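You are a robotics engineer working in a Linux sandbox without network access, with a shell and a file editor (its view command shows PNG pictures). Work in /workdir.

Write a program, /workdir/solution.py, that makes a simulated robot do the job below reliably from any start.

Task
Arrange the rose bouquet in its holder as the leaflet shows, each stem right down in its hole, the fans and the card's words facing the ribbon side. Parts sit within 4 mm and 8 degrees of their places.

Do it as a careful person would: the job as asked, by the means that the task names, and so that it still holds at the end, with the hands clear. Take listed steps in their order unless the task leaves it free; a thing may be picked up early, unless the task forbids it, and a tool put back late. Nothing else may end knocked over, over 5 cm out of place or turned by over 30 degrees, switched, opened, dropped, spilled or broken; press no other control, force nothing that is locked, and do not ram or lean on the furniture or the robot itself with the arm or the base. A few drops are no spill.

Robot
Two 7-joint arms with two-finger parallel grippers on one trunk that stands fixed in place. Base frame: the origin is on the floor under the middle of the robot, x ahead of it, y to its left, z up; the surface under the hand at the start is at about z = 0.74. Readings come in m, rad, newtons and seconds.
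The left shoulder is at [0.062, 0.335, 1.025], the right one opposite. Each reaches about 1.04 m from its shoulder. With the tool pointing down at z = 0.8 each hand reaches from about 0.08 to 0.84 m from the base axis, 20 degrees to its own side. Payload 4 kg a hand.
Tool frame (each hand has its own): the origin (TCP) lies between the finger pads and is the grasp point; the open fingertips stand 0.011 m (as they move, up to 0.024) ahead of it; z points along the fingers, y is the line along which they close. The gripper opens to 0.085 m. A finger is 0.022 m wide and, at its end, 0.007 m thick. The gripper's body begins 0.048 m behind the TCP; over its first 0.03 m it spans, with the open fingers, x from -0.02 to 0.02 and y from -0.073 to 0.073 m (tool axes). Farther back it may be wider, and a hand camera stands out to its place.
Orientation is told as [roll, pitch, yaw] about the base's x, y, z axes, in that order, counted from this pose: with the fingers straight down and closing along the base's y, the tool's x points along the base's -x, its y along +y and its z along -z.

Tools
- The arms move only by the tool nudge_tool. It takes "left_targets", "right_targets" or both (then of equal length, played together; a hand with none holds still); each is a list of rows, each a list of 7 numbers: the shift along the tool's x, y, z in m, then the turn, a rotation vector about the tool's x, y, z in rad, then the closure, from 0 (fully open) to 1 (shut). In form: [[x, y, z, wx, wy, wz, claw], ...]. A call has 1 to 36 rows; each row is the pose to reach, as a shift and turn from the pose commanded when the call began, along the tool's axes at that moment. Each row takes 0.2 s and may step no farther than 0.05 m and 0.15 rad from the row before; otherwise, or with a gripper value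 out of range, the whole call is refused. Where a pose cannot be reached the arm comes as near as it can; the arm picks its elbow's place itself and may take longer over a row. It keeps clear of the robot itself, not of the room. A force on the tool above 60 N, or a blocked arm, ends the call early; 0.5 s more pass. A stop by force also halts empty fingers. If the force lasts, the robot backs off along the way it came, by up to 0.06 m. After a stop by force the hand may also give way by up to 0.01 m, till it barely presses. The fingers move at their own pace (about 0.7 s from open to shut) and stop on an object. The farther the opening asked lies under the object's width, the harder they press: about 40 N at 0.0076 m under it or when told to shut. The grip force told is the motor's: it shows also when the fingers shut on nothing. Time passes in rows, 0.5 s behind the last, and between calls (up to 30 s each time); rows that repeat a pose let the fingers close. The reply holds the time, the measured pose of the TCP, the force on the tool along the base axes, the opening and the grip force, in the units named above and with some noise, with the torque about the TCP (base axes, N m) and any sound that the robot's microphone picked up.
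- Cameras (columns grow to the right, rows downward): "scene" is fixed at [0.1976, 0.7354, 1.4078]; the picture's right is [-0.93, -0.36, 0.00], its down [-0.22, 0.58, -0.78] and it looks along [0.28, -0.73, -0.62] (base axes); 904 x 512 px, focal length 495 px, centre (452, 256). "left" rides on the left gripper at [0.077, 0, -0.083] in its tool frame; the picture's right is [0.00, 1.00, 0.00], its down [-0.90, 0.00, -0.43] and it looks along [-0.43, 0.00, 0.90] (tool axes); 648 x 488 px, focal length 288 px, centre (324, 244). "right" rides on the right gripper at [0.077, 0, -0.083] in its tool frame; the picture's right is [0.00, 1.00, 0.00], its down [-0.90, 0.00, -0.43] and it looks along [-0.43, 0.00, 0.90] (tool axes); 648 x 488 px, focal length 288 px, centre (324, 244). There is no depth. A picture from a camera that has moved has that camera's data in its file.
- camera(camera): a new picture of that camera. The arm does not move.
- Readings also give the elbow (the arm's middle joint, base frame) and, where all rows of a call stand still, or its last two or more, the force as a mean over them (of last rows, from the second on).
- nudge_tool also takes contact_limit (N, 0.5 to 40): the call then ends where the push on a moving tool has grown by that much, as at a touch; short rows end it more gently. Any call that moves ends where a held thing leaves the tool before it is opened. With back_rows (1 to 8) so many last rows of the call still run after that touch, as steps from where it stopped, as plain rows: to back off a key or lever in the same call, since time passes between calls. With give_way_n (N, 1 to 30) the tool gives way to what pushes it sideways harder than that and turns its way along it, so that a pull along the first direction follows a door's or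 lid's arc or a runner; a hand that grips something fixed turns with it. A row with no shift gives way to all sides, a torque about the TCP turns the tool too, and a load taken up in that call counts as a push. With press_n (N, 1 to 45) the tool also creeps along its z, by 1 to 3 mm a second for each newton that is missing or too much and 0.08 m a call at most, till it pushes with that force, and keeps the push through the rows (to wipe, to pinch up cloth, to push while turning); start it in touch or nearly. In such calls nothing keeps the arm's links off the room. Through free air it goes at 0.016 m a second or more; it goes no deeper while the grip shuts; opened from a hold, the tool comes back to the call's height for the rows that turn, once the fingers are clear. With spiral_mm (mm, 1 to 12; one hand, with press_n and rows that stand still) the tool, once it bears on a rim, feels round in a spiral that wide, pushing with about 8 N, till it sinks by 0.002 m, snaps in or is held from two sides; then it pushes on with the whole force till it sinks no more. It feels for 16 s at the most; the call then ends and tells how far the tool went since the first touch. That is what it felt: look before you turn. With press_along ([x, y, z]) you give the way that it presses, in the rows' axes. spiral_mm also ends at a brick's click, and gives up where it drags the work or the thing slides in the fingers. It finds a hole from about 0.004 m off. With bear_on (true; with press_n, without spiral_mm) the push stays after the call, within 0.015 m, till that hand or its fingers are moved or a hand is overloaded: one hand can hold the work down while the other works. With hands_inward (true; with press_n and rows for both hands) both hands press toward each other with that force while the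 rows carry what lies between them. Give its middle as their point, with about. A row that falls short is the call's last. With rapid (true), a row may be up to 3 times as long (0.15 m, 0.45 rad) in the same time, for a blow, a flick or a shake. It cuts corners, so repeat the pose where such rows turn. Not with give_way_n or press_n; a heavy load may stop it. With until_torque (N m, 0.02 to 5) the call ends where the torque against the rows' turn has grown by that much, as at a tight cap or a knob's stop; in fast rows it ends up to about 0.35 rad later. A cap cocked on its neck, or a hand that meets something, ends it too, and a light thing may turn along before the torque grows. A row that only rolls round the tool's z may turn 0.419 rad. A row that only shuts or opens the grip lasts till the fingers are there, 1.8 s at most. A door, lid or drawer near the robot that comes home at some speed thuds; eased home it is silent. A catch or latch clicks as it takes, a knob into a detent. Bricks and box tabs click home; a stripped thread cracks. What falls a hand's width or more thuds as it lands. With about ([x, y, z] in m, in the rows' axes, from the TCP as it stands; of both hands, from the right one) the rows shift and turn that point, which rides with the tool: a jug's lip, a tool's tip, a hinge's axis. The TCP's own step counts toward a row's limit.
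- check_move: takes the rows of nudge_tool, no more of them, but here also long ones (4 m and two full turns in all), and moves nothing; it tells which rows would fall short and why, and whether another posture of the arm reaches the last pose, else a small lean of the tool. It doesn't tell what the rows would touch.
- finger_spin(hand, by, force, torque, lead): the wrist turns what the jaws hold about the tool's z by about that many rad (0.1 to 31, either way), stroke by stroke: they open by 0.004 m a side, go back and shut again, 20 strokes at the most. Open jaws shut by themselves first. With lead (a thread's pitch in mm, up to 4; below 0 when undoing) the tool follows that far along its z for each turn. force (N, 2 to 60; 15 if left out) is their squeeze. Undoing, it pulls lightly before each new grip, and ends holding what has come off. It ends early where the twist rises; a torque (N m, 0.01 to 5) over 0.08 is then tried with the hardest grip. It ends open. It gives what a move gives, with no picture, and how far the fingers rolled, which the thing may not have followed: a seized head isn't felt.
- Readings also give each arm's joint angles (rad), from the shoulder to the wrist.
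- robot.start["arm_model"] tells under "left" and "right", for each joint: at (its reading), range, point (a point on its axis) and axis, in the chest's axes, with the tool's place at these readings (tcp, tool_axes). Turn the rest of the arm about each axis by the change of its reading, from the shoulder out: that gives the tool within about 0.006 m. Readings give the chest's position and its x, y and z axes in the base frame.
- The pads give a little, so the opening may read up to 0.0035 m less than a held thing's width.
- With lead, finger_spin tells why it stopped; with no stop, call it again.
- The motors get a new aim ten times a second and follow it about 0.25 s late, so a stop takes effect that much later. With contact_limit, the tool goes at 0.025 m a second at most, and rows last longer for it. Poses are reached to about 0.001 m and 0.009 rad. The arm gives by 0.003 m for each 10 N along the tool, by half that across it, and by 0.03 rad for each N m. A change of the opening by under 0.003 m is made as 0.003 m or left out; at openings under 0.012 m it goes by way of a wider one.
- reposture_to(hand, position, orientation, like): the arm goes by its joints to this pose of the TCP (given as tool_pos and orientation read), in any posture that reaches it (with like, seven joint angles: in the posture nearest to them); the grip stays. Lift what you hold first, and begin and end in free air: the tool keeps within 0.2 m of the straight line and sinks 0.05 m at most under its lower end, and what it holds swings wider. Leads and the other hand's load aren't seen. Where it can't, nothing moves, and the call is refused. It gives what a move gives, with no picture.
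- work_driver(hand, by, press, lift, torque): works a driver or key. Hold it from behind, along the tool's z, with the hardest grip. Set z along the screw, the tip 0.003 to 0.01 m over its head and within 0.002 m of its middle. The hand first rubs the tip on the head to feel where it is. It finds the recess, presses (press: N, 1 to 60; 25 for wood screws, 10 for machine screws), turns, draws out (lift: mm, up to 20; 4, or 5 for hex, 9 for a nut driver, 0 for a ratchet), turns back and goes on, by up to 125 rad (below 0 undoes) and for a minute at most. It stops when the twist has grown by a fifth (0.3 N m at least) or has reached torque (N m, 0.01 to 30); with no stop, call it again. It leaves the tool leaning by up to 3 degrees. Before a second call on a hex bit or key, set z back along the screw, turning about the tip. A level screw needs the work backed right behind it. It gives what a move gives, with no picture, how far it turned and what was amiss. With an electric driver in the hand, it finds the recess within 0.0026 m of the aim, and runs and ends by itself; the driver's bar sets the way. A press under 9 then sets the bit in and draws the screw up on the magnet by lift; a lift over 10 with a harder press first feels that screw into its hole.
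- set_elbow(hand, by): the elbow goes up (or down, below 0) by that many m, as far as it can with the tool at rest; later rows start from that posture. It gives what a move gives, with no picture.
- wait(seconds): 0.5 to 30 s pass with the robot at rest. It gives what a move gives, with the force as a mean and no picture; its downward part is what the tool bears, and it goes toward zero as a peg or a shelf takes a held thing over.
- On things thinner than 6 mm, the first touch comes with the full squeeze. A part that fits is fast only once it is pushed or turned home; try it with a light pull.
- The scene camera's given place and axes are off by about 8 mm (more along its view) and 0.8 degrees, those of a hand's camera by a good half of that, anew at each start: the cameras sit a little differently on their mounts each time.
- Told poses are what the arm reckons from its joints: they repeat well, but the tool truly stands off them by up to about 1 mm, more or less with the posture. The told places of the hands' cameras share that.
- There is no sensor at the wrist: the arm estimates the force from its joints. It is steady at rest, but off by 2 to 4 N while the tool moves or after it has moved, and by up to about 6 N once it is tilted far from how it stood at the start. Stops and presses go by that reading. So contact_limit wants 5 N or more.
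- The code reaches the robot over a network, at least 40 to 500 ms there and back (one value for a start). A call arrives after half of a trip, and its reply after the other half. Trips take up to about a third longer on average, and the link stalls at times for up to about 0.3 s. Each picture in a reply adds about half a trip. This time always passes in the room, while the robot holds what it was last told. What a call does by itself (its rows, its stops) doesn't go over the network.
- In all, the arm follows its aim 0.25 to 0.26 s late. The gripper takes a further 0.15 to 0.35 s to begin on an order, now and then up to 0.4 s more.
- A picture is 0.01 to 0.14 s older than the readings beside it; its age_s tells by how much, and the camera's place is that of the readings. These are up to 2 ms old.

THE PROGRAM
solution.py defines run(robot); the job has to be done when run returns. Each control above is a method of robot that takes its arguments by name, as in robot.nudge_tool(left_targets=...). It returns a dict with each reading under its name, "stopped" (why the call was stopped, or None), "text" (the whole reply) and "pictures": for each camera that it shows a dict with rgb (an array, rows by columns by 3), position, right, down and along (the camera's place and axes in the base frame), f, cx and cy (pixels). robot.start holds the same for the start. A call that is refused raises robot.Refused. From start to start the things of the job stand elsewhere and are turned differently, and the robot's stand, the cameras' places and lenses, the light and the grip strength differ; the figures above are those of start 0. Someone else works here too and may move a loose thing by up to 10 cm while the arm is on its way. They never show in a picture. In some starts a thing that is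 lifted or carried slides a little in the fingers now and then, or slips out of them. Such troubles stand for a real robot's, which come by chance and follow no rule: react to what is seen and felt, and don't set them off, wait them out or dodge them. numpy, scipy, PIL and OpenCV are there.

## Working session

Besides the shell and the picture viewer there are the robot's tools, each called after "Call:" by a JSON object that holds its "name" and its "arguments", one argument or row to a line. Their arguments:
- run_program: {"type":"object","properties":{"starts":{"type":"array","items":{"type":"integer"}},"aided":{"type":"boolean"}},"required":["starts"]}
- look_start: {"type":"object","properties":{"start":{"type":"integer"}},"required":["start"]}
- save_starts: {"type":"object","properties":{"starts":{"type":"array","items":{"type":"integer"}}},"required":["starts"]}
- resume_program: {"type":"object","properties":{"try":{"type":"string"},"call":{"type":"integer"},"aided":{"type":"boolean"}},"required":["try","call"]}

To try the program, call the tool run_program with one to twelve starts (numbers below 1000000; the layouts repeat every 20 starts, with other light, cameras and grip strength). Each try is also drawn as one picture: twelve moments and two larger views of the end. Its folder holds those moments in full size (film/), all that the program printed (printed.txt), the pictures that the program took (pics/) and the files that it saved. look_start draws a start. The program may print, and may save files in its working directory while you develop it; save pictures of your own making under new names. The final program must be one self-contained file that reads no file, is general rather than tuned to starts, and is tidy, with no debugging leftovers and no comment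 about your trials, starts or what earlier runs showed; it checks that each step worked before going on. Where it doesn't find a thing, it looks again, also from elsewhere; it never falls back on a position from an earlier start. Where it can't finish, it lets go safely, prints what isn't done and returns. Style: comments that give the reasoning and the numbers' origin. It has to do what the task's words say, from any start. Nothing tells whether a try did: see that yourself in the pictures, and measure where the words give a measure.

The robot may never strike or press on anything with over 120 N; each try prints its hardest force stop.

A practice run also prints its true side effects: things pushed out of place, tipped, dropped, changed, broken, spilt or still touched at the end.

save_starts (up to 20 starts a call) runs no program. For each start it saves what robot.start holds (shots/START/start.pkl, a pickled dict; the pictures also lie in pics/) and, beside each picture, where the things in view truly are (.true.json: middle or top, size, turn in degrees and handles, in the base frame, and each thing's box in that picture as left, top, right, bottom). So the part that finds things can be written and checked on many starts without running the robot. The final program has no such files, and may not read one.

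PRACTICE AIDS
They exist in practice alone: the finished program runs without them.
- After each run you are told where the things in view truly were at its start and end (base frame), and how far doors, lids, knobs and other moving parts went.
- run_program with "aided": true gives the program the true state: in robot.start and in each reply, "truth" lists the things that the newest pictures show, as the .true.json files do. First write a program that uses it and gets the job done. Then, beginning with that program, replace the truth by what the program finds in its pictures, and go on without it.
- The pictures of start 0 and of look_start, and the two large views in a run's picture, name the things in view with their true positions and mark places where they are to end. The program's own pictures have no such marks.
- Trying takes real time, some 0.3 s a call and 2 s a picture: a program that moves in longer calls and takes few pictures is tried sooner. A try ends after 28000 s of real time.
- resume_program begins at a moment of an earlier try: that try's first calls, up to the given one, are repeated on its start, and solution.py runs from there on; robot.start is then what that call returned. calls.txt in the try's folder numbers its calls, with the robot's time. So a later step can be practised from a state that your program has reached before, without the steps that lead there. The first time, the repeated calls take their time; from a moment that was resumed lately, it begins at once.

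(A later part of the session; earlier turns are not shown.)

```bash
cd /workdir && cat src/i_hands.py src/j_job.py exp/debug.py exp/miss.py exp/drops.py
```

```text
# ----------------------------------------------------------------------------------------------
# Handling one part
# ----------------------------------------------------------------------------------------------

HOME = 0.005           # a part that is stopped this near the bottom has reached it
BEYOND = 0.008         # one that ends this far past the bottom has missed its place
GIVE = 0.012           # the arm and the pads give by so much before a touch is felt
CREEP = 0.0012         # per row: a stop comes 0.25 s late, and each further mm pushes with 3 N more


def ring(radius, count):
    return [radius * heading(2 * np.pi * n / count) for n in range(count)]


class Hands:
    def __init__(self, cell, planner):
        self.cell, self.scene, self.planner = cell, cell.scene, planner

    def check_load(self, arm):
        if not arm.holds_something():
            raise Surprise(f"the {arm.load.kind.name} is no longer in the {arm.side} hand")

    def feel(self, arm, goal, last=0.012):
        """Goes straight to a pose, slowly over the last stretch, and stops at a touch. Returns how far short it ends."""
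        way = arm.tool[:3, 3] - goal[:3, 3]
        stopped = length(way) > last + 0.002 and arm.glide(shifted(goal, last * unit(way)), 0.004, contact_limit=TOUCH)
        stopped = stopped or arm.glide(goal, 1.5 * CREEP, contact_limit=TOUCH)
        return length(arm.tool[:3, 3] - goal[:3, 3]) if stopped else 0.0

    def pick(self, plan):
        arm, part, grip, visit = plan.arm, plan.part, plan.grip, plan.pick
        arm.set_opening(visit.opening)
        self.cell.begin(arm, visit)
        arm.glide(shifted(visit.tool, visit.way_in))
        present = self.scene.still_there(part, self.cell.snap(arm))
        part.score = 0         # whatever happens from here on may shift it
        if not present:
            raise Setback(f"the {part.kind.name} is no longer where it was seen")
        short, fault = self.feel(arm, visit.tool), "the fingers met something on their way to"
        if short < GROPE + 0.001:
            arm.glide(shifted(arm.tool, unit(visit.way_in) * 0.001 * (short > 0)))
            arm.set_opening(0)
            # Foam gives by half, and so do the leaves of a sprig.
            held = arm.holds_something() and 0.35 * grip.width < arm.width < grip.width + 0.004
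            fault = None if held else f"the fingers shut to {arm.width * 1000:.0f} mm on"
        if fault:
            arm.set_opening(visit.opening)
            arm.glide(shifted(arm.tool, visit.way_in), 0.01)
            self.planner.failures.append(visit.tool)
            raise Setback(f"{fault} the {part.kind.name}")
        self.scene.loose.remove(part)
        arm.load, arm.grip, arm.hold = part, grip, inverse(grip.place)
        arm.glide(shifted(arm.tool, visit.way_out), 0.005)
        self.check_load(arm)

    def gauge_strip(self, arm):
        view = self.cell.snap(arm)
        view.told = inverse(arm.tool) @ view.told
        found = find_held_strip(view, arm.load.kind, inverse(arm.grip.place))
        if not found.certain:
            raise Setback(f"the holes of the {arm.load.kind.name} are not to be seen in the hand")
        arm.hold = found.place

    def gauge_stem(self, arm, raised):
        """Measures how the stem sits in the fingers.

        The other hand's camera stands still while the wrist spins in quarter turns, so its own error
        cancels. The hand steps aside each time: the stem is what differs between the pictures.
        """
        kind, watcher = arm.load.kind, self.cell.other(arm)
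        tools, posture, lookout = self.planner.station(arm, watcher, raised)
        self.cell.travel(arm, posture)
        self.cell.travel(watcher, lookout, make_way=False)
        views = []
        for tool in tools:
            arm.glide(tool)
            self.check_load(arm)
            view = self.cell.snap(watcher)
            view.told = inverse(arm.tool) @ view.told
            views.append(view)
        contrast = 0.27 if kind is FAN else 0.45      # a fan's stick is of pale wood
        found = Survey(views, change_evidence(views, contrast)).find_held(kind, arm.hold, arm.grip)
        if not found.certain:
            raise Setback(f"the stem of the {kind.name} is not to be seen in the hand")
        arm.hold = found.place

    def let_go(self, arm, visit):
        part, arm.load = arm.load, None
        arm.set_opening(visit.opening)
        arm.glide(shifted(arm.tool, visit.way_out), 0.006)
        return part

    def slid(self, arm, before):
        """Whether the top of the load has moved in the fingers since this picture of its own hand."""
        after = self.cell.snap(arm)
        fingers = [solid.at(arm.tool) for solid in finger_solids(arm.width)]
        return likeness(before, after, cover(after, arm.load.solids(arm.tool @ arm.hold)[-1:], 0) & ~cover(after, fingers, 8)) < 0.45

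    def sink(self, arm, slot, down, early):
        """Lowers the load from just over its slot until the bottom is felt, or to so far short of it. Returns how
        far short it is held up, or minus infinity if it is not where it is thought to be.

        A flower that is held by its head or leaves may slide in the fingers before a touch is felt. If a picture
        shows that on the first stretch, the stem is on the rim; if only later, it has reached the bottom.
        """
        def lower(height, stride, limit):
            return arm.glide(shifted(down, height * Z), stride, contact_limit=limit)

        before, lowest = slot.depth and arm.grip.width > STEM and self.cell.snap(arm), early or -BEYOND - GIVE
        touched = lower((slot.depth or STRIP_DEPTHS[slot.kind]) - ENTERED - 0.002, CREEP, TOUCH)
        if before and self.slid(arm, before):
            return -np.inf
        touched = touched or lower(lowest, 1.5 * CREEP, TOUCH + 1)
        if touched and early + HOME < (arm.tool - down)[2, 3] < slot.depth - ENTERED:      # it rubs in its hole
            touched = lower(lowest, CREEP, 2 * TOUCH)
        self.check_load(arm)
        short = (arm.tool - down)[2, 3]
        if early or touched and short > -BEYOND:
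            return short
        return 0.0 if before and self.slid(arm, before) else -np.inf

    def seat(self, arm, slot, visit):
        """Sets the load into its slot. Where it meets the rim, it is lifted and tried a little aside:
        sliding it over the foam would turn it in the fingers."""
        base = self.scene.base(slot)
        self.cell.begin(arm, visit)
        self.check_load(arm)
        if self.scene.follow(Survey([self.cell.snap(arm)]), base):
            raise Setback(f"the {base.kind.name} is no longer where it was seen")
        planned = visit.tool @ arm.hold
        place = pose(self.scene.goal(slot)[:3, 3], planned[:3, :3])
        early = round((planned - place)[2, 3], 3)
        over = ((slot.depth or STRIP_DEPTHS[slot.kind]) + 0.007) * Z
        for number, aside in enumerate([0 * Z] + (ring(0.0025, 6) + ring(0.0045, 5) if slot.depth else ring(0.0015, 4))):
            if not slot.depth:
                self.gauge_strip(arm)
            down = shifted(place @ inverse(arm.hold), aside)
            if not number and self.feel(arm, shifted(down, over), 0) > 0.005:
                break
            arm.glide(shifted(down, over))
            short = self.sink(arm, slot, down, early)
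            # A stem that is well in its hole is let go: pulled out again, it could lift the foam with it.
            if -BEYOND < short < max(HOME, slot.depth - ENTERED):
                arm.glide(shifted(arm.tool, 0.001 * Z))
                return replace(self.let_go(arm, visit), place=place, standing=True, score=1.0)
            arm.glide(shifted(arm.tool, (over - (arm.tool - down)[:3, 3]) * Z), 0.004)
            if short < 0:
                break
        arm.glide(shifted(visit.tool, visit.way_in), 0.005)
        raise Setback(f"the {slot.name} did not go down")

    def lay_down(self, arm, near):
        visit, lying = self.planner.bed(arm, near)
        if not visit:
            raise Setback(f"no place to lay the {arm.load.kind.name} down")
        self.cell.begin(arm, visit)
        self.check_load(arm)
        self.feel(arm, shifted(visit.tool, -0.002 * Z), 0.02)
        return replace(lying, laid=self.let_go(arm, visit).laid)


# ----------------------------------------------------------------------------------------------
# The job
# ----------------------------------------------------------------------------------------------

MOST_STEPS = 160       # the job takes 36 if each part can go straight to its slot
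MOST_SETBACKS = 40
MOST_ATTEMPTS = 4      # at a slot, with one grip
FAULTS = Setback, LookupError, ValueError, cv2.error      # the last three from a fit that has nothing to go by
# Where the right and the left camera aim in a survey: first at the middles of the table's halves,
# then, while something is missing, toward its near, far and left parts.
SURVEY_AIMS = [[(0.49, -0.28), (0.46, 0.24)], [(0.40, -0.12), (0.44, 0.46)], [(0.58, -0.36), (0.56, 0.10)]]


@dataclass
class Errand:
    """What is to become of the part in the hand."""
    slot: Slot
    origin: np.ndarray
    attempts: int = 0


class Job:
    def __init__(self, robot):
        self.cell = Cell(robot)
        self.scene, self.planner = self.cell.scene, Planner(self.cell)
        self.hands = Hands(self.cell, self.planner)
        self.arms = self.cell.right, self.cell.left
        self.surveys = 0
        self.survey_due = True
        self.errand = None
        self.measured = None       # the arm that has measured the holder or the rack since it was last touched, and which

    def loaded(self):
        return next((arm for arm in self.arms if arm.load), None)

    def survey_table(self):
        """Pictures of the whole table, from other sides each time, until all parts are accounted for."""
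        for aims in SURVEY_AIMS:
            views, phase = [], 0.2 + 0.4 * self.surveys
            self.surveys += 1
            for arm, aim in zip(self.arms, aims):
                views += self.cell.look(arm, overview(np.r_[aim, TABLE + 0.04], phase))
                if not self.scene.holder:
                    calibrate(arm, [view for view in views if view.arm is arm])
                    balance(arm, [view for view in views if view.arm is arm])
            self.scene.find_furniture(views)
            self.scene.take_stock(self.scene.survey(views), list(self.scene.loose))
            if not self.scene.missing():
                break
        self.survey_due, self.measured = False, None

    def inspect(self, arm, slot, slope=73 * DEG, count=3):
        """Measures a slot with the camera of the arm that will fill it, and checks what is in the holder."""
        base = self.scene.base(slot)
        for _ in range(3):
            target = carry(base.place, slot.mouth * (1 if slot.in_rack else [0.6, 0.5, 1]))
            survey = Survey(self.cell.look(arm, self.cell.round_about(arm, target, slope, 0.24, count)))
            if not self.scene.follow(survey, base):
                break
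        self.measured = arm, base
        if slot.in_rack:
            self.scene.put(base, survey.by_empty_holes(base.place))
            return
        seen = self.scene.measure_holes(survey)
        for filled in self.scene.slots:
            if filled.part and self.scene.check_slot(survey, filled, seen) is False:
                self.scene.loose.append(replace(filled.part, score=0))
                filled.part = None
                raise Surprise(f"the {filled.name} is not to be seen in its place")

    def look_closely(self, arm, part):
        """Returns the parts that this look has found, or found again."""
        count, slope = (3, 62 * DEG) if part.standing else (4, 60 * DEG)
        target = part.middle if part.standing else carry(part.place, part.kind.middle * 0.7)
        views = self.cell.look(arm, self.cell.round_about(arm, target, slope, 0.25, count))
        survey = self.scene.survey(views)
        if length(self.scene.rack.middle - target) < 0.2:
            self.scene.follow(survey, self.scene.rack)
        near = [other for other in self.scene.loose if length(other.middle - part.middle) < 0.12]
        self.scene.take_stock(survey, near, {other.kind for other in near})
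        return [other for other in self.scene.loose if other.certain and length(other.middle - part.middle) < 0.12]

    def next_plan(self):
        """A plan whose part, and whose slot, the acting arm has just seen for itself; None if all slots are filled."""
        seen, plan = {}, None
        for _ in range(10):
            slots = self.scene.next_slots()
            if not slots:
                return None
            parts = [part for part in self.scene.loose if any(slot.kind is part.kind for slot in slots)]
            doubted = next((part for part in parts if not part.certain and part not in seen), None)
            if doubted:
                arm = self.planner.nearer_first(doubted.middle)[0]
                seen |= {doubted: None} | dict.fromkeys(self.look_closely(arm, doubted), arm)
                continue
            parts = [part for part in parts if part.certain]
            # The arm that has looked keeps the task, unless its look has shown that to be much harder.
            again = plan and self.planner.choose([part for part in parts if seen.get(part) is plan.arm] or parts, slots, [plan.arm])
            plan = again if again and again.cost < plan.cost + 1.5 else self.planner.choose(parts, slots)
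            if not plan:
                raise Surprise(f"no part for the {slots[0].name} " + ("can be gripped" if parts else "is to be seen"))
            if plan.slot and self.measured != (plan.arm, self.scene.base(plan.slot)):
                self.inspect(plan.arm, plan.slot)
            elif seen.get(plan.part) is plan.arm:
                return plan
            seen |= dict.fromkeys(self.look_closely(plan.arm, plan.part), plan.arm)
        raise Surprise("the parts don't look the same from one look to the next")

    def take_next(self):
        plan = self.next_plan()
        if plan:
            self.errand = Errand(plan.slot, plan.part.middle)
            self.hands.pick(plan)

    def deliver(self, arm):
        """Brings the load to its slot. If that keeps failing it is put aside, to be gripped anew."""
        errand = self.errand
        self.hands.check_load(arm)
        if errand.slot and errand.attempts >= MOST_ATTEMPTS:
            holes = [] if errand.slot.in_rack else self.planner.parking(arm.load)
            errand.slot, errand.attempts = next((hole for hole in holes if self.planner.seat(arm, hole)), None), 0
        errand.attempts += 1
        slot = errand.slot
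        if not slot:
            part = self.hands.lay_down(arm, errand.origin)
        else:
            if self.measured != (arm, self.scene.base(slot)):
                self.inspect(arm, slot)
            if not slot.depth:
                self.hands.gauge_strip(arm)
            elif arm.grip.final or arm.grip.width > STEM:
                self.hands.gauge_stem(arm, 0.04 * (errand.attempts - 1))
            visit = self.planner.seat(arm, slot)
            if not visit:
                errand.attempts = MOST_ATTEMPTS
                raise Setback(f"the {slot.name} can't be set in as it is held")
            self.measured = None
            part = self.hands.seat(arm, slot, visit)
        if slot in self.scene.slots:
            slot.part = part
        else:
            self.scene.loose.append(replace(part, laid=part.laid + 1))

    def step(self):
        """Does the next thing that is due. Returns False once a last look has found all parts in their slots."""
        if self.loaded():
            self.deliver(self.loaded())
        elif self.survey_due:
            if not self.surveys:
                self.cell.unfold()
            self.survey_table()
        elif self.scene.open_slots():
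            self.take_next()
        else:
            self.inspect(self.planner.nearer_first(self.scene.holder.middle)[0], self.scene.slots[1], 58 * DEG, 4)
            return False
        return True

    def take_note(self, fault):
        print(f"Setback: {fault}")
        self.survey_due |= type(fault) is not Setback
        if self.loaded() and not self.loaded().holds_something():
            self.loaded().load, self.survey_due = None, True

    def finish(self):
        """Puts down what is still held, draws both arms back and tells what is left."""
        for arm in self.arms:
            try:
                if arm.load:
                    self.scene.loose.append(self.hands.lay_down(arm, self.errand.origin))
                self.cell.rest(arm)
            except FAULTS as fault:
                self.take_note(fault)
        for slot in self.scene.open_slots():
            print(f"Not done: the {slot.name}")

    def do(self):
        setbacks = 0
        for _ in range(MOST_STEPS):
            try:
                if setbacks >= MOST_SETBACKS or not self.step():
                    break
            except FAULTS as fault:
                setbacks += 1
                self.take_note(fault)
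        self.finish()


def run(robot):
    Job(robot).do()
# ---- debugging hooks (never part of the final program)
import os,pickle,time,traceback
np.set_printoptions(precision=4,suppress=True,linewidth=200)
_T=open('trace.txt','w',buffering=1); _S={'pics':0,'truth':[],'calls':0,'t':0,'depth':0}; _L=open('log.pkl','wb')
def _log(*a): print('%4d %6.1f'%(_S['calls'],_S['t']),' '*_S['depth'],*a,file=_T)
def _dump(**k): pickle.dump(k,_L); _L.flush()
def _sl(g): return round(np.arctan2(-g.place[0,2],-g.place[2,2])/DEG)
def _state(sc):
    f=lambda t: t and (t.kind.name,t.place.copy(),t.score,t.standing,t.laid)
    return dict(furn=[f(t) for t in (sc.table,sc.leaflet,sc.rack,sc.holder)],loose=[f(t) for t in sc.loose],slots=[(s.mouth.copy(),f(s.part)) for s in sc.slots],stands=[s.place for s in sc.stands])
def _err(t,place=None):
    place=t.place if place is None else place
    nm=t.kind.name.split(); key={'holder':'holder','rose':'rose','strip':nm[0],'card':'card','sprig':'euc','fan':'fan'}[nm[-1]]
    c=carry(place,{'holder':0.035}.get(key,-t.kind.size/2 if nm[-1]=='strip' else t.kind.size/2)*Z)
    tr=min([x for x in _S['truth'] if key in x['name']],key=lambda x:length(c-x['centre']),default=None)
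    tl=np.arccos(min(1,place[2,2]))/DEG
    return f"{t.kind.name[:5]}@{c.round(3)} t{tl:.0f} s{t.score:.2f}"+(f" err{((c-tr['centre'])*1000).round(1)} tt{tr.get('tilt')}" if tr and length(c-tr['centre'])<0.2 else '')
def _wrap(cls,name,before=None,after=None):
    f=getattr(cls,name)
    def g(*a,**k):
        t0=time.process_time()
        if before: _log('>',name,before(*a,**k)); _S['depth']+=1
        try: r=f(*a,**k)
        except Setback as e: _log('! SETBACK',name,e); raise
        finally: _S['depth']-=bool(before)
        if after: _log('<',name,after(r,*a,**k),'[%.1fs]'%(time.process_time()-t0))
        return r
    setattr(cls,name,g)
class _Robot:
    def __init__(s,r): s._r=r; s.start=r.start; s.Refused=r.Refused
    def __getattr__(s,n):
        f=getattr(s._r,n)
        def g(**k):
            r=f(**k); _S['calls']+=1; _S['t']=r.get('t',_S['t'])
            if n=='camera':
                _S['pics']+=1; _S['last']=r['pictures'][k['camera']]
                for t in r.get('truth') or []:
                    _S['truth']=[o for o in _S['truth'] if not (o['name']==t['name'] and length(np.subtract(o['centre'],t['centre']))<0.02) and o['n']>_S['pics']-24]+[dict(t,n=_S['pics'])]
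            return r
        return g
_call=Arm.call
def _c(self,name,**k):
    w=self.width; r=_call(self,name,**k)
    if r or 'contact_limit' in k or abs(w-self.width)>0.0015 or name!='nudge_tool':
        _log('  ',self.side[0],name[:5],k.get('contact_limit',''),self.tool[:3,3],'F',self.read('wrist_force').round(1),'w%.1f g%.0f'%(self.width*1e3,self.read('grasp_force')),(r or '')[:70].replace('the force on the tool changed by as much as','TOUCH'))
    return r
Arm.call=_c
_snap=Cell.snap
def _s(self,arm):
    v=_snap(self,arm); v.n=_S['pics']; v.call=_S['calls']
    _dump(what='snap',n=v.n,call=v.call,side=arm.side,pic={k:x for k,x in _S['last'].items() if k!='rgb'},parts=[(s.place,s.half,s.is_round) for s in v.robot_parts],mount=arm.mount,cast=arm.cast,truth=_S['truth'],tools={a.side:a.tool for a in (self.left,self.right)},q={a.side:a.angles for a in (self.left,self.right)})
    return v
Cell.snap=_s
def _b(self,survey,wanted,*a):
    _dump(what='stock',call=_S['calls'],views=[v.n for v in survey.views],state=_state(self),wanted=[self.loose.index(p) for p in wanted]); self._old={p:p.place for p in self.loose}
    return f'pics {[v.call for v in survey.views]}'
_wrap(Scene,'take_stock',_b,lambda r,self,survey,wanted,*a:f'{len(self.loose)} loose'+''.join('\n'+' '*20+('' if p in self._old else 'NEW ')+_err(p) for p in self.loose if p not in self._old or p.place is not self._old[p] or not p.certain))
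def _b2(self,survey,base):
    _dump(what='holder',call=_S['calls'],views=[v.n for v in survey.views],state=_state(self)); return f'pics {[v.call for v in survey.views]}'
_wrap(Scene,'follow',None,lambda r,self,survey,base:f'{base.kind.name} moved {r} {survey.agreement(self.looks(base).marks,base.place):.2f} '+_b2(self,survey,base))
_wrap(Scene,'measure_holes',None,lambda r,self,*a:_err(self.holder)+' '+' '.join(f'{self.slots.index(s)}:{((s.mouth-n.mouth)[:2]*1e3).round(1)}' for s,n in zip(self.slots,arrangement()) if s in r))
_wrap(Scene,'still_there',None,lambda r,self,part,view:f'{r} {Survey([view]).rate(part.kind.marks[:1],1,part.place[None])[0]:.2f} {_err(part)}')
def _b3(self,parts,slots,*a):
    _dump(what='choose',call=_S['calls'],state=_state(self.scene),parts=[self.scene.loose.index(p) for p in parts],failures=list(self.failures)); return len(parts)
_wrap(Planner,'choose',_b3,lambda p,*a:p and f"{p.arm.side} {_err(p.part)} slant {_sl(p.grip)} w{p.grip.width} cost {p.cost:.1f} -> {p.slot.name if p.slot else 'LAY'}")
_wrap(Hands,'pick',lambda self,p:f'{p.part.kind.name} {p.pick.tool[:3,3]}')
def _g(r,self,arm,*a):
    d=arm.grip.place@arm.hold
    return f"tip {(d[:3,3]*1e3).round(1)} tilt {(d[:2,2]/DEG).round(1)} "+_err(arm.load,arm.tool@arm.hold)
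_wrap(Hands,'gauge_stem',lambda *a:'',_g); _wrap(Hands,'gauge_strip',None,_g)
def _fh(r,self,kind,hold,grip):
    _dump(what='gauge',call=_S['calls'],views=[v.n for v in self.views],told=[v.told for v in self.views],kind=kind.name,hold=hold,grip=grip.place,found=r.place); return f'{r.score:.2f} pics {[v.call for v in self.views]}'
_wrap(Survey,'find_held',None,_fh)
_wrap(Planner,'seats',None,None)
def _sb(self,arm,slot,v):
    return f"{slot.name} goal {self.scene.goal(slot)[:3,3]}"
_wrap(Hands,'seat',_sb)
_wrap(Hands,'let_go',lambda self,arm,v:f"off {((arm.tool-v.tool)[:3,3]*1e3).round(1)} mm")
_wrap(Hands,'lay_down',lambda *a:'',lambda r,*a:_err(r))
_route=Arm.route
def _r(self,goal,solids):
    w=_route(self,goal,solids)
    if w is None: _log('NO ROUTE',self.side); _dump(what='route',call=_S['calls'],side=self.side,q=self.angles,goal=goal,solids=[(s.place,s.half,s.is_round) for s in solids],width=self.width,load=self.load and self.load.kind.name,hold=self.hold)
    return w
Arm.route=_r
_wrap(Job,'inspect',lambda self,arm,slot,*a:arm.side)
_wrap(Job,'look_closely',lambda self,arm,p:arm.side+' '+_err(p))
_wrap(Job,'survey_table',lambda *a:'')
_lk=likeness
def likeness(a,b,m):
    r=_lk(a,b,m); _log('   likeness %.2f'%r,a.call,b.call); _dump(what='like',call=b.call,views=[a.n,b.n],mask=np.packbits(m),r=r); return r
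_tn=Job.take_note
def _t(self,f):
    if not isinstance(f,Setback): traceback.print_exception(f,file=_T); _print(''.join(traceback.format_exception(f))[-400:])
    return _tn(self,f)
Job.take_note=_t
_print=print
def print(*a,**k):
    if 'file' in k: return _print(*a,**k)
    _log('PRINT',*a); _S['said']=_S.get('said',0)+1
    if not str(a[0]).startswith('Not done'):
        if _S['said']<=12: _print('%d: %s'%(_S['calls'],str(a[0])[9:90]))
        if _S['said']>_LIMIT: raise KeyboardInterrupt
    elif not _S.get('nd'): _S['nd']=1; _print(*a,'...')
_LIMIT=14
_run=run
def run(robot):
    t0=time.time()
    try: _run(_Robot(robot))
    except KeyboardInterrupt: _print('ABORTED')
    except Exception: traceback.print_exc(file=_T); _print(traceback.format_exc()[-700:])
    _print('real',round(time.time()-t0),'cpu',round(time.process_time()),'pics',_S['pics'])
# induced misses: the gauge is made wrong by 4 mm now and then
_gs=Hands.gauge_stem; _rng=np.random.default_rng()
def _gm(self,arm,raised):
    _gs(self,arm,raised)
    if not raised and _rng.random()<(0.6 if arm.load.kind is EUCALYPTUS else 0.25):
        d=0.004*heading(_rng.random()*7); arm.hold=arm.hold@pose(d); _log('INDUCED',d)
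Hands.gauge_stem=_gm
_START=int(os.getcwd().split('start')[-1].split('_')[0])
def _try(job,arm,part,height,slant,low):
    """grip with the finger's lowest corner `low` over the table"""
    h=job.hands; w=0.029 if height>0.06 else STEM
    best=None
    gs=[]
    for sl in (slant,-slant):
        for reach in np.arange(-0.004,0.022,0.0005): gs+=grips(height,w,[sl],[reach],False)
    up=frame(part.axis,Z)
    cands=[]
    for g in gs:
        for flip in (0,np.pi):
            tool=pose(part.place[:3,3],up)@spun(flip)@g.place
            if tool[2,2]<-0.3:
                z=min(carry(tool,s)[:,2].min() for s in finger_skins(0.02 if w>0.01 else 0.004))
                if abs(z-TABLE-low)<0.0004: cands.append((g,tool))
    for g,tool in cands:
        q,ok=arm.solve(shifted(tool,-0.06*tool[:3,2])[None]); q2,ok2=arm.solve(tool[None])
        if ok[0] and ok2[0] and arm.room(q2,job.scene.solids(part,job.scene.table))[0]>0.004: best=g,tool,q[0]; break
    if not best: _log('TRIAL',height,slant,low,'unreachable'); return
    g,tool,q=best
    arm.set_opening(0.045 if w>0.01 else 0.018); job.cell.travel(arm,q); short=h.feel(arm,tool); arm.set_opening(0); w0=arm.width; f=arm.read('wrist_force')[2]
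    arm.glide(shifted(tool,0.05*Z),0.005); w1=arm.width
    arm.glide(shifted(tool,0.05*Z+0.04*Y)); arm.glide(shifted(tool,0.05*Z)); job.cell.snap(arm)
    w2=arm.width; tr=[t for t in _S['truth'] if 'euc' in t['name'] and t['n']==_S['pics'] and length(np.subtract(t['centre'],part.middle))<0.12]
    h.feel(arm,shifted(tool,0.001*Z)); arm.set_opening(0.045); arm.glide(shifted(tool,-0.06*tool[:3,2]),0.01)
    _log('TRIAL',height,slant,low,'short %.1f w %.1f %.1f %.1f Fz %.1f'%(short*1e3,w0*1e3,w1*1e3,w2*1e3,f),[(t['tilt'],t['centre']) for t in tr])
def _sprigs(job,trials):
    sc=job.scene; arm=job.cell.right; job.cell.rest(job.cell.left)
    part=max([p for p in sc.loose if p.kind is EUCALYPTUS and not p.standing],key=lambda p:clearance(p.middle[None,None],sc.solids(p,sc.table),1)[0])
    # bring it to an easy place
    job.look_closely(arm,part); plan=job.planner.detour(part); job.hands.pick(plan); new=job.hands.lay_down(plan.arm,np.array([0.5,-0.5,0.75])); sc.loose.append(new); arm=plan.arm
    for t in trials:
        try:
            part=min([p for p in sc.loose if p.kind is EUCALYPTUS],key=lambda p:length(p.middle-new.middle)); job.look_closely(arm,part)
            new=part=min([p for p in sc.loose if p.kind is EUCALYPTUS],key=lambda p:length(p.middle-new.middle))
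            _try(job,arm,part,*t)
        except Setback as e: _log('TRIAL',t,e)
def _drop(job,kind,where,height,tilt,yaw):
    sc=job.scene; part=[p for p in sc.loose if p.kind is kind and p.middle[2]>0.757 and p.laid==0][0]
    arm=job.planner.nearer_first(part.middle)[0]; job.cell.rest(job.cell.other(arm)); job.look_closely(arm,part)
    part=min([p for p in sc.loose if p.kind is kind],key=lambda p:length(p.middle-part.middle))
    picks=job.planner.picks(arm,part,[g for g in kind.grips if g.final]); g=min(picks,key=lambda g:g.cost+picks[g].cost)
    job.hands.pick(Plan(arm,part,g,picks[g],None,0))
    tool=pose([*where,TABLE+height],turn(yaw*DEG*Z)@turn(tilt*DEG*X)@TOOL_AT_REST); job.cell.travel(arm,arm.solve(tool[None])[0][0]); arm.load=None
    arm.set_opening(0.07); job.cell.rest(arm)
    vs=job.cell.look(arm,job.cell.round_about(arm,np.array([*where,TABLE]),58*DEG,0.28,4)); _dump(what='drop',call=_S['calls'],views=[v.n for v in vs],state=_state(sc),kind=kind.name)
def _run(robot):
    job=Job(robot); job.cell.unfold(); job.survey_table(); sc=job.scene
    if _START==51: _sprigs(job,[(s,90,0.002) for s in (0.07,0.08,0.09,0.1,0.11,0.12,0.13,0.14,0.15,0.16)]+[(0.045,90,0.001),(0.03,90,0.0005),(0.05,65,0.0005),(0.03,60,0.0005),(0.04,90,0.0015)])
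    elif _START==54: _sprigs(job,[(s,60,low) for low in (0.0015,0.004) for s in (0.11,0.12,0.128,0.136,0.144,0.152)]+[(0.136,70,0.0015),(0.144,70,0.0015),(0.125,70,0.0015)])
    elif _START==71: _sprigs(job,[(s,sl,0.0015) for sl in (45,52,35) for s in (0.12,0.128,0.136,0.144,0.152)])
    else:
        x=sc.table.place[0,3]; r=np.random.default_rng(_START)
        jobs=[(FAN,(x+0.42,0.58),0.30,0),(CARD,(x+0.2,-0.56),0.26,10),(LOW,(x+0.17,0.56),0.16,25),(MEDIUM,(x+0.17,0.72),0.2,15),(FAN,(x+0.17,0.3),0.36,15),(TALL,(x+0.2,0.0),0.22,10)]
        for kind,where,h,t in jobs:
            try: _drop(job,kind,where,h,t,r.uniform(-180,180)*0.3+(90 if r.random()<0.5 else -90))
            except Exception as e: _log('DROP FAILED',kind.name,repr(e)); job.cell.left.load=job.cell.right.load=None
        job.survey_table()
```

```bash
cd /workdir && cp -r src tmp/src_ctx9 && sed -n 1,300p src/e_survey.py
```

```text
# ----------------------------------------------------------------------------------------------
# Finding the things in a set of pictures
# ----------------------------------------------------------------------------------------------

WOOD_TINT = np.array([0.18, -0.28])      # the table's log(red / green) and log(blue / green) in white light
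NEUTRAL = 128                            # evidence is kept in bytes, from 0 (against) to 255 (for)
STEM_AXES = np.array([frame(way) for way in sphere(1500)])      # 5 degrees apart


def ramp(values, zero, one):
    return np.clip((values - zero) / (one - zero), 0, 1)


def tints(view):
    """log(red / green), log(blue / green) and the brightness: the first two don't change in a shadow."""
    light = cv2.GaussianBlur(view.rgb.astype(np.float32), (0, 0), 0.7) + 4
    red, green, blue = cv2.split(np.log(light))
    return red - green - view.arm.cast[0], blue - green - view.arm.cast[1], light.max(2)


def balance(arm, views):
    """Finds the camera's colour cast from the table, which fills most of each picture."""
    arm.cast, found = np.zeros(2, np.float32), []
    for view in views:
        red, blue, bright = (part[:280] for part in tints(view))
        wood = (red > 0.05) & (red < 0.45) & (blue < -0.13) & (blue > -0.7) & (bright > 100) & (bright < 245)
        if wood.sum() > 5000:
            found.append([np.median(red[wood]), np.median(blue[wood])])
    if found:
        arm.cast = (np.median(found, 0) - WOOD_TINT).astype(np.float32)


def cover(view, solids, margin):
    """The pixels that the solids cover, and a margin round them."""
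    mask, to_camera = np.zeros(view.rgb.shape[:2], np.uint8), inverse(view.place)
    for solid in solids:
        points = solid.skin(max(solid.half.min() * 0.7, solid.half.max() / 6) if solid.is_round else 0.06)
        points = points[carry(to_camera, points)[:, 2] > 0.02]
        if len(points) > 2:
            cv2.fillConvexPoly(mask, cv2.convexHull(np.round(view.project(points)).astype(np.int32)), 1)
    return cv2.dilate(mask, np.ones((2 * margin + 1,) * 2, np.uint8)) > 0


def crimson_share(red, blue, bright):
    return ramp(red, 0.3, 0.5) * ramp(blue, -0.4, -0.25) * ramp(bright, 14, 30)


def colour_evidence(view):
    """For each colour a map of what each pixel says about a thing of that colour being in line with it.

    Bare wood speaks against it. Another colour does so only weakly, since that may be a thing in front,
    and green hardly at all, since every rose is partly behind its own leaves.
    """
    red, blue, bright = tints(view)
    lit = ramp(bright, 14, 30)
    pale = ramp(np.abs(red - 0.03), 0.13, 0.08) * ramp(blue, -0.19, -0.11) * ramp(bright, 30, 50)
    green = ramp(red, 0.06, -0.16) * ramp(blue, -0.1, -0.2) * lit
    shares = {
        "green": green,
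        "sage": green * ramp(blue, -0.52, -0.36),
        "red": ramp(red, 0.8, 1.4) * lit,
        "crimson": crimson_share(red, blue, bright),
        "pink": ramp(blue - 0.15 * red, -0.12, 0) * ramp(red, 0.06, 0.16) * ramp(red, 1.1, 0.8) * ramp(bright, 35, 55),
        "white": pale,
        "gold": ramp(blue + red, -0.22, -0.5) * ramp(red, -0.08, 0.02) * lit,
    }
    wood = ramp(red, 0, 0.1) * ramp(red, 0.55, 0.4) * ramp(blue, -0.1, -0.17) * ramp(bright, 25, 45)
    against = np.maximum(wood, 0.3 - 0.22 * green)
    maps = {colour: share - (1 - share) * against for colour, share in shares.items()}
    maps["wood"] = 2 * ramp(blue - red, -0.26, -0.36) * wood - np.maximum(wood, ramp(blue - red, -0.36, -0.26))
    pine = np.log(bright) - 2 * blue             # the rails are lighter and yellower than their board
    maps["pine"] = wood * np.clip(3 * (pine - cv2.blur(pine * wood, (45, 45)) / (cv2.blur(wood, (45, 45)) + 1e-3)), -1, 1)
    hidden = cover(view, view.robot_parts, 7)
    return {colour: (NEUTRAL + 127 * layer * ~hidden).astype(np.uint8) for colour, layer in maps.items()}


def change_evidence(views, contrast):
    """For pictures from a camera that stood still: maps of what is in one of them and not in most others.
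    What is crimson is kept apart, since the narrow end of a fan's leaf would pass for its stick."""
    logs = np.log(np.array([cv2.GaussianBlur(view.rgb, (0, 0), 0.6) for view in views], np.float32) + 12)
    changes = logs - np.median(logs, 0)
    changes -= np.median(changes[:, ::8, ::8], (1, 2), keepdims=True)      # the exposure may differ
    leaves = [crimson_share(*tints(view)) for view in views]
    return [{"change": (255 * ramp(change / contrast, 0.22, 1) * (1 - leaf)).astype(np.uint8), "crimson": (255 * leaf).astype(np.uint8)}
            for change, leaf in zip(length(changes), leaves)]


class Survey:
    """Pictures of one state of the table. A thing is where its marks meet their colours in all of them."""

    def __init__(self, views, maps=None, firm=()):
        self.views = views
        self.firm = list(firm)      # the solids that a flower may lie on, and can't lie in
        self.maps = maps or [colour_evidence(view) for view in views]
        self.blurred = {}
        self.random = np.random.default_rng(0)

    def of(self, thing, solids):
        """The part of the survey that has a free sight of the thing past these solids."""
        chosen = [n for n, view in enumerate(self.views) if view.sees(thing.middle, solids)]
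        return Survey([self.views[n] for n in chosen], [self.maps[n] for n in chosen], self.firm)

    def draft(self):
        """A copy, in which things can be explained away for the time being."""
        return Survey(self.views, [{colour: layer.copy() for colour, layer in maps.items()} for maps in self.maps], self.firm)

    def confine(self, table):
        """Leaves only what is seen against the table: walls and floor are as pale as a white rose."""
        top = Solid.box((0.004, TABLE_DEPTH - 0.01), (0.01, TABLE_WIDTH - 0.01), (0, 0.001)).at(table.place)
        self.blurred = {}
        for view, maps in zip(self.views, self.maps):
            beyond = ~cover(view, [top], 0)
            for layer in maps.values():
                layer[beyond] = NEUTRAL

    def explain(self, solids, colours, margin=2, hides_wood=False):
        """Takes what a known thing shows out of the evidence, so that nothing else is built on it."""
        self.blurred = {}
        for view, maps in zip(self.views, self.maps):
            mask = np.flatnonzero(cover(view, solids, margin))
            for colour, layer in maps.items():
                part = layer.ravel()[mask]
                known = NEUTRAL if colour in colours else np.maximum(part, NEUTRAL)
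                layer.ravel()[mask] = known if hides_wood else np.where(part < 50, part, known)

    def explain_leaflet(self, leaflet):
        self.explain([picture.at(leaflet.place) for picture in LEAFLET_PRINT], LEAFLET.colours, 2, True)
        self.explain(leaflet.solids(), {"white"}, 3, True)

    def sample(self, colour, blur, points):
        """The evidence of each view at the points (two leading axes), from -1 to 1. In a coarse search,
        with much blur, votes against count little: they would drown thin things."""
        lowest = 100 if blur >= 2 and colour not in ("wood", "pine") else 0
        points, votes = points.astype(np.float32), np.full((len(self.views),) + points.shape[:2], NEUTRAL, np.uint8)
        probes = points.reshape(-1, 3)[::points.size // 300 + 1]
        for number, view in enumerate(self.views):
            if view.shows(probes).any():
                key = number, colour, blur
                if key not in self.blurred:
                    self.blurred[key] = cv2.GaussianBlur(np.maximum(self.maps[number][colour], lowest), (0, 0), blur)
                votes[number] = cv2.remap(self.blurred[key], view.project(points), None, cv2.INTER_LINEAR, borderValue=NEUTRAL)
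        return (votes.astype(np.float32) - NEUTRAL) / 127

    def votes(self, mark, blur, places):
        """What each view says of each point of a mark, at each pose. A flat mark seen edge on tells nothing."""
        votes = self.sample(mark.colour, blur, carry(places, mark.points))
        if mark.flat:
            sights = unit(np.array([view.eye for view in self.views])[:, None] - carry(places, mark.points.mean(0)))
            votes *= ramp(np.abs((sights * places[:, :3, 1]).sum(-1, keepdims=True)), 0.08, 0.35)
        return votes

    def rate(self, marks, blur, places):
        """How well each pose suits a thing with these marks: the sum of the views' votes."""
        return np.concatenate([sum(mark.weight * self.votes(mark, blur, part).mean(2).sum(0) for mark in marks)
                               for part in np.array_split(places, len(places) // 1500 + 1)]) / sum(abs(mark.weight) for mark in marks)

    def agreement(self, marks, place):
        """How far the pixels that say anything about the thing are for it, from -1 to 1."""
        votes = [mark.weight * self.votes(mark, 0.3, place[None]) for mark in marks]
        said = sum(np.abs(vote).mean((1, 2)).sum() + 0.3 * abs(mark.weight) for mark, vote in zip(marks, votes))
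        return float(sum(vote.mean((1, 2)).sum() for vote in votes) / said)

    def verdict(self, kind, marks, place):
        """The score of a thing. That of a part on a stem is told by its top, for which the stem can vouch
        if the top is half hidden."""
        if not kind.bare:
            return self.agreement(marks, place)
        top = self.agreement(marks[:1], place)
        stem = ramp(self.agreement(marks[1:], place), 0.6, 0.85) if marks[1:] else 0
        return max(top, min(2 * top + 0.4 * stem, self.agreement(marks[:2], place)))

    def refine(self, kind, place, shift, twist, marks=None, about=None):
        """Climbs from a pose to the best one near by. `shift` and `twist` are the first steps along
        and about the base's axes; a zero keeps that freedom fixed."""
        marks, about = marks or kind.marks, kind.middle if about is None else about
        spread = np.diag(np.r_[np.ones(3) * shift, np.ones(3) * twist])
        ground = [solid for solid in self.firm if kind.bare and solid.distance(carry(place, kind.middle)) < 0.04]
        for blur in [2.5] * 4 + [1] * 7:
            steps = self.random.normal(size=(100, 6)) @ spread
            steps[0] = 0
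            pivot = carry(place, about)
            places = pose(pivot + steps[:, :3], turn(steps[:, 3:])) @ shifted(place, -pivot)
            sunk = -clearance(carry(places, marks[0].points[::2]), ground, 0)
            best = steps[np.argsort(self.rate(marks, blur, places) - 300 * sunk)[-12:]]
            step = best.mean(0)
            place = pose(pivot + step[:3], turn(step[3:])) @ shifted(place, -pivot)
            sizes, ways = np.linalg.eigh(0.35 * spread.T @ spread + 0.65 * best.T @ best / len(best))
            spread = (ways * np.sqrt(np.maximum(sizes, 0))).T
        return Thing(kind, place, self.verdict(kind, marks, place))

    def best_of(self, fits, marks=None):
        fits = [fit for fit in fits if fit]
        if not fits:
            return None
        ratings = self.rate(marks or fits[0].kind.marks, 1, np.array([fit.place for fit in fits]))
        # What is seen often gathers many votes even if it only half fits, so the score counts too.
        return fits[np.argmax([max(rating, 0.01) * fit.score * abs(fit.score) for rating, fit in zip(ratings, fits)])]

    def peaks(self, colour, heights, blur, apart, count):
        """The points within the arms' reach where most pictures agree on a colour."""
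        points = lattice(np.arange(0.2, 0.88, 0.007), np.arange(-0.8, 0.72, 0.007), heights)
        strength = np.concatenate([self.sample(colour, blur, part[None]).sum(0)[0]
                                   for part in np.array_split(points, len(points) // 20000 + 1)])
        points, strength, found = points[strength > 0], strength[strength > 0], []
        while len(points) and len(found) < count:
            found.append(points[np.argmax(strength)])
            keep = length(points - found[-1]) > apart
            points, strength = points[keep], strength[keep]
        return np.reshape(found, (-1, 3))

    def find_level(self, kind, spots, yaws, blur, tries=4):
        """The best fit of a thing that stands level, from a search over these spots and turns."""
        if not len(spots):
            return None
        places = pose(spots[:, None], turn(np.outer(yaws, Z))).reshape(-1, 4, 4)
        coarse = [replace(mark, points=mark.points[::len(mark.points) // 20 + 1]) for mark in kind.marks]
        ratings, fits = self.rate(coarse, blur, places), []
        for _ in range(tries):
            best = places[np.argmax(ratings)]
            fits.append(self.refine(kind, best, [0.006, 0.006, 0], [0, 0, 0.05]))
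            ratings[(length(places[:, :3, 3] - best[:3, 3]) < 0.03) & (places[:, :3, 0] @ best[:3, 0] > 0.9)] = -np.inf
        return self.best_of(fits)

    def stood(self, thing, holes):
        """The thing fitted anew with its tip in the hole under it, or None if it can't be standing in one."""
        gaps = length((holes + thing.kind.middle - thing.middle) * [1, 1, thing.kind in ROSES])
        if gaps.min() > 0.022:
            return None
        kind, place = thing.kind, pose(holes[np.argmin(gaps)], frame(Z, thing.place[:3, 0]))
        # Against green foam a stem tells nothing, and no hole has more than 8 degrees of play.
        fit = self.refine(kind, place, 0, [0.03, 0.03, 0.05], kind.marks[:1] if kind in ROSES else None, 0 * Z)
        place = fit.place if fit.axis[2] > np.cos(8 * DEG) else place
        return Thing(kind, place, self.verdict(kind, kind.marks, place), standing=True)

    def oddness(self, kind, places, heads):
        """What speaks against each pose of a flower, in votes: a stem that runs through a firm thing or
        through one of these heads, and less, one whose lower half rests on nothing."""
        stems = carry(places, np.outer(np.linspace(0, kind.size - 0.035, 9), Z))
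        through = sum(length(stems - head).min(1) < 0.014 for head in heads)
        return (10 * ramp(clearance(stems, self.firm, 0), -0.004, -0.010) + 5 * through
                + len(self.views) / 12 * ramp(clearance(stems[:, :6], self.firm, 0.03), 0.012, 0.028))

    def pointing(self, thing, marks, heads, known=()):
        """A flower whose middle is known, fitted in the likeliest of its directions, or a known one. Next
        to a thin stem the first search is coarse, so several of its results are followed up."""
        kind, starts = thing.kind, list(known)
        places = pose(thing.middle - STEM_AXES @ kind.middle, STEM_AXES)
        ratings = self.rate(marks, 2, places) - self.oddness(kind, places, heads)
        for _ in range(4):
            starts.append(places[np.argmax(ratings)])
            ratings[STEM_AXES[:, :, 2] @ starts[-1][:3, 2] > np.cos(11 * DEG)] = -np.inf
        fits = [self.refine(kind, place, 0.002, 0.04) for place in starts]
        places = np.array([fit.place for fit in fits])
        merits = self.rate(kind.marks, 0.7, places) - self.oddness(kind, places, heads)
        return fits[np.argmax(merits)], merits.max()

    def slide(self, thing):
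        """The best pose along the thing's own axis, with either end first."""
        flips = [thing.place, thing.place @ pose(thing.kind.size * Z, turn(np.pi * X))]
        places = np.vstack([flip @ pose(np.outer(np.arange(-0.09, 0.09, 0.003), Z)) for flip in flips])
        return places[np.argmax(self.rate(thing.kind.marks, 1.5, places))]

    def refit(self, thing, heads=()):
        """A part that is known roughly, fitted anew."""
        kind = thing.kind
        if thing.standing:
            return self.stood(replace(thing, place=pose(thing.place[:3, 3], frame(Z, thing.place[:3, 0]))), thing.place[None, :3, 3])
        fit = self.refine(kind, thing.place, 0.003, 0.04)
        if kind in ROSES:
            return self.pointing(fit, kind.marks[1:3], heads, [thing.place])[0]
        return self.best_of([fit, self.refine(kind, self.slide(fit), 0.002, 0.02)]) if kind is EUCALYPTUS else fit

    # ---- the single things; each finder returns its best guess, and the score tells how good it is

    def find_table(self):
        spots = lattice(np.arange(0.1, 0.42, 0.01), np.arange(-1, -0.55, 0.01), TABLE)
        return self.find_level(TABLE_TOP, spots, np.arange(-6, 7, 2) * DEG, 4)

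    def find_leaflet(self):
        spots = lattice(np.arange(0.45, 0.9, 0.012), np.arange(-0.3, 0.3, 0.03), TABLE)
        return self.find_level(LEAFLET, spots, np.arange(-40, 41, 4) * DEG, 4)

    def find_rack(self):
        spots = lattice(np.arange(0.3, 0.7, 0.009), np.arange(-0.52, -0.05, 0.02), TABLE)
        rack = self.find_level(RACK, spots, np.arange(-24, 25, 4) * DEG, 3)
        return replace(rack, place=self.by_empty_holes(rack.place))

    def by_empty_holes(self, rack):
        """The rack's pose, shifted so that its holes meet the dark dots on the level of its rails."""
        spots = np.vstack([view.on_level(dark_dots(view), BOARD + RACK_DEPTH) for view in self.views])
        offsets = ((carry(inverse(rack), spots)[:, None] - RACK_HOLES) * [1, 1, 0]).reshape(-1, 3)
        offsets = offsets[(np.abs(offsets) < [0.006, 0.02, 1]).all(1)]
        alike = max(length(offsets[:, None] - offsets) < 0.002, key=sum, default=[])
        return rack @ pose(offsets[alike].mean(0)) if sum(alike) >= 3 else rack

    def find_holder(self):
        spots = self.peaks("crimson", TABLE + 0.02, 22, 0.03, 10)
        spots = (spots[:, None] * [1, 1, 0] + lattice([-0.01, 0.01], [-0.01, 0.01], TABLE)).reshape(-1, 3)
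```

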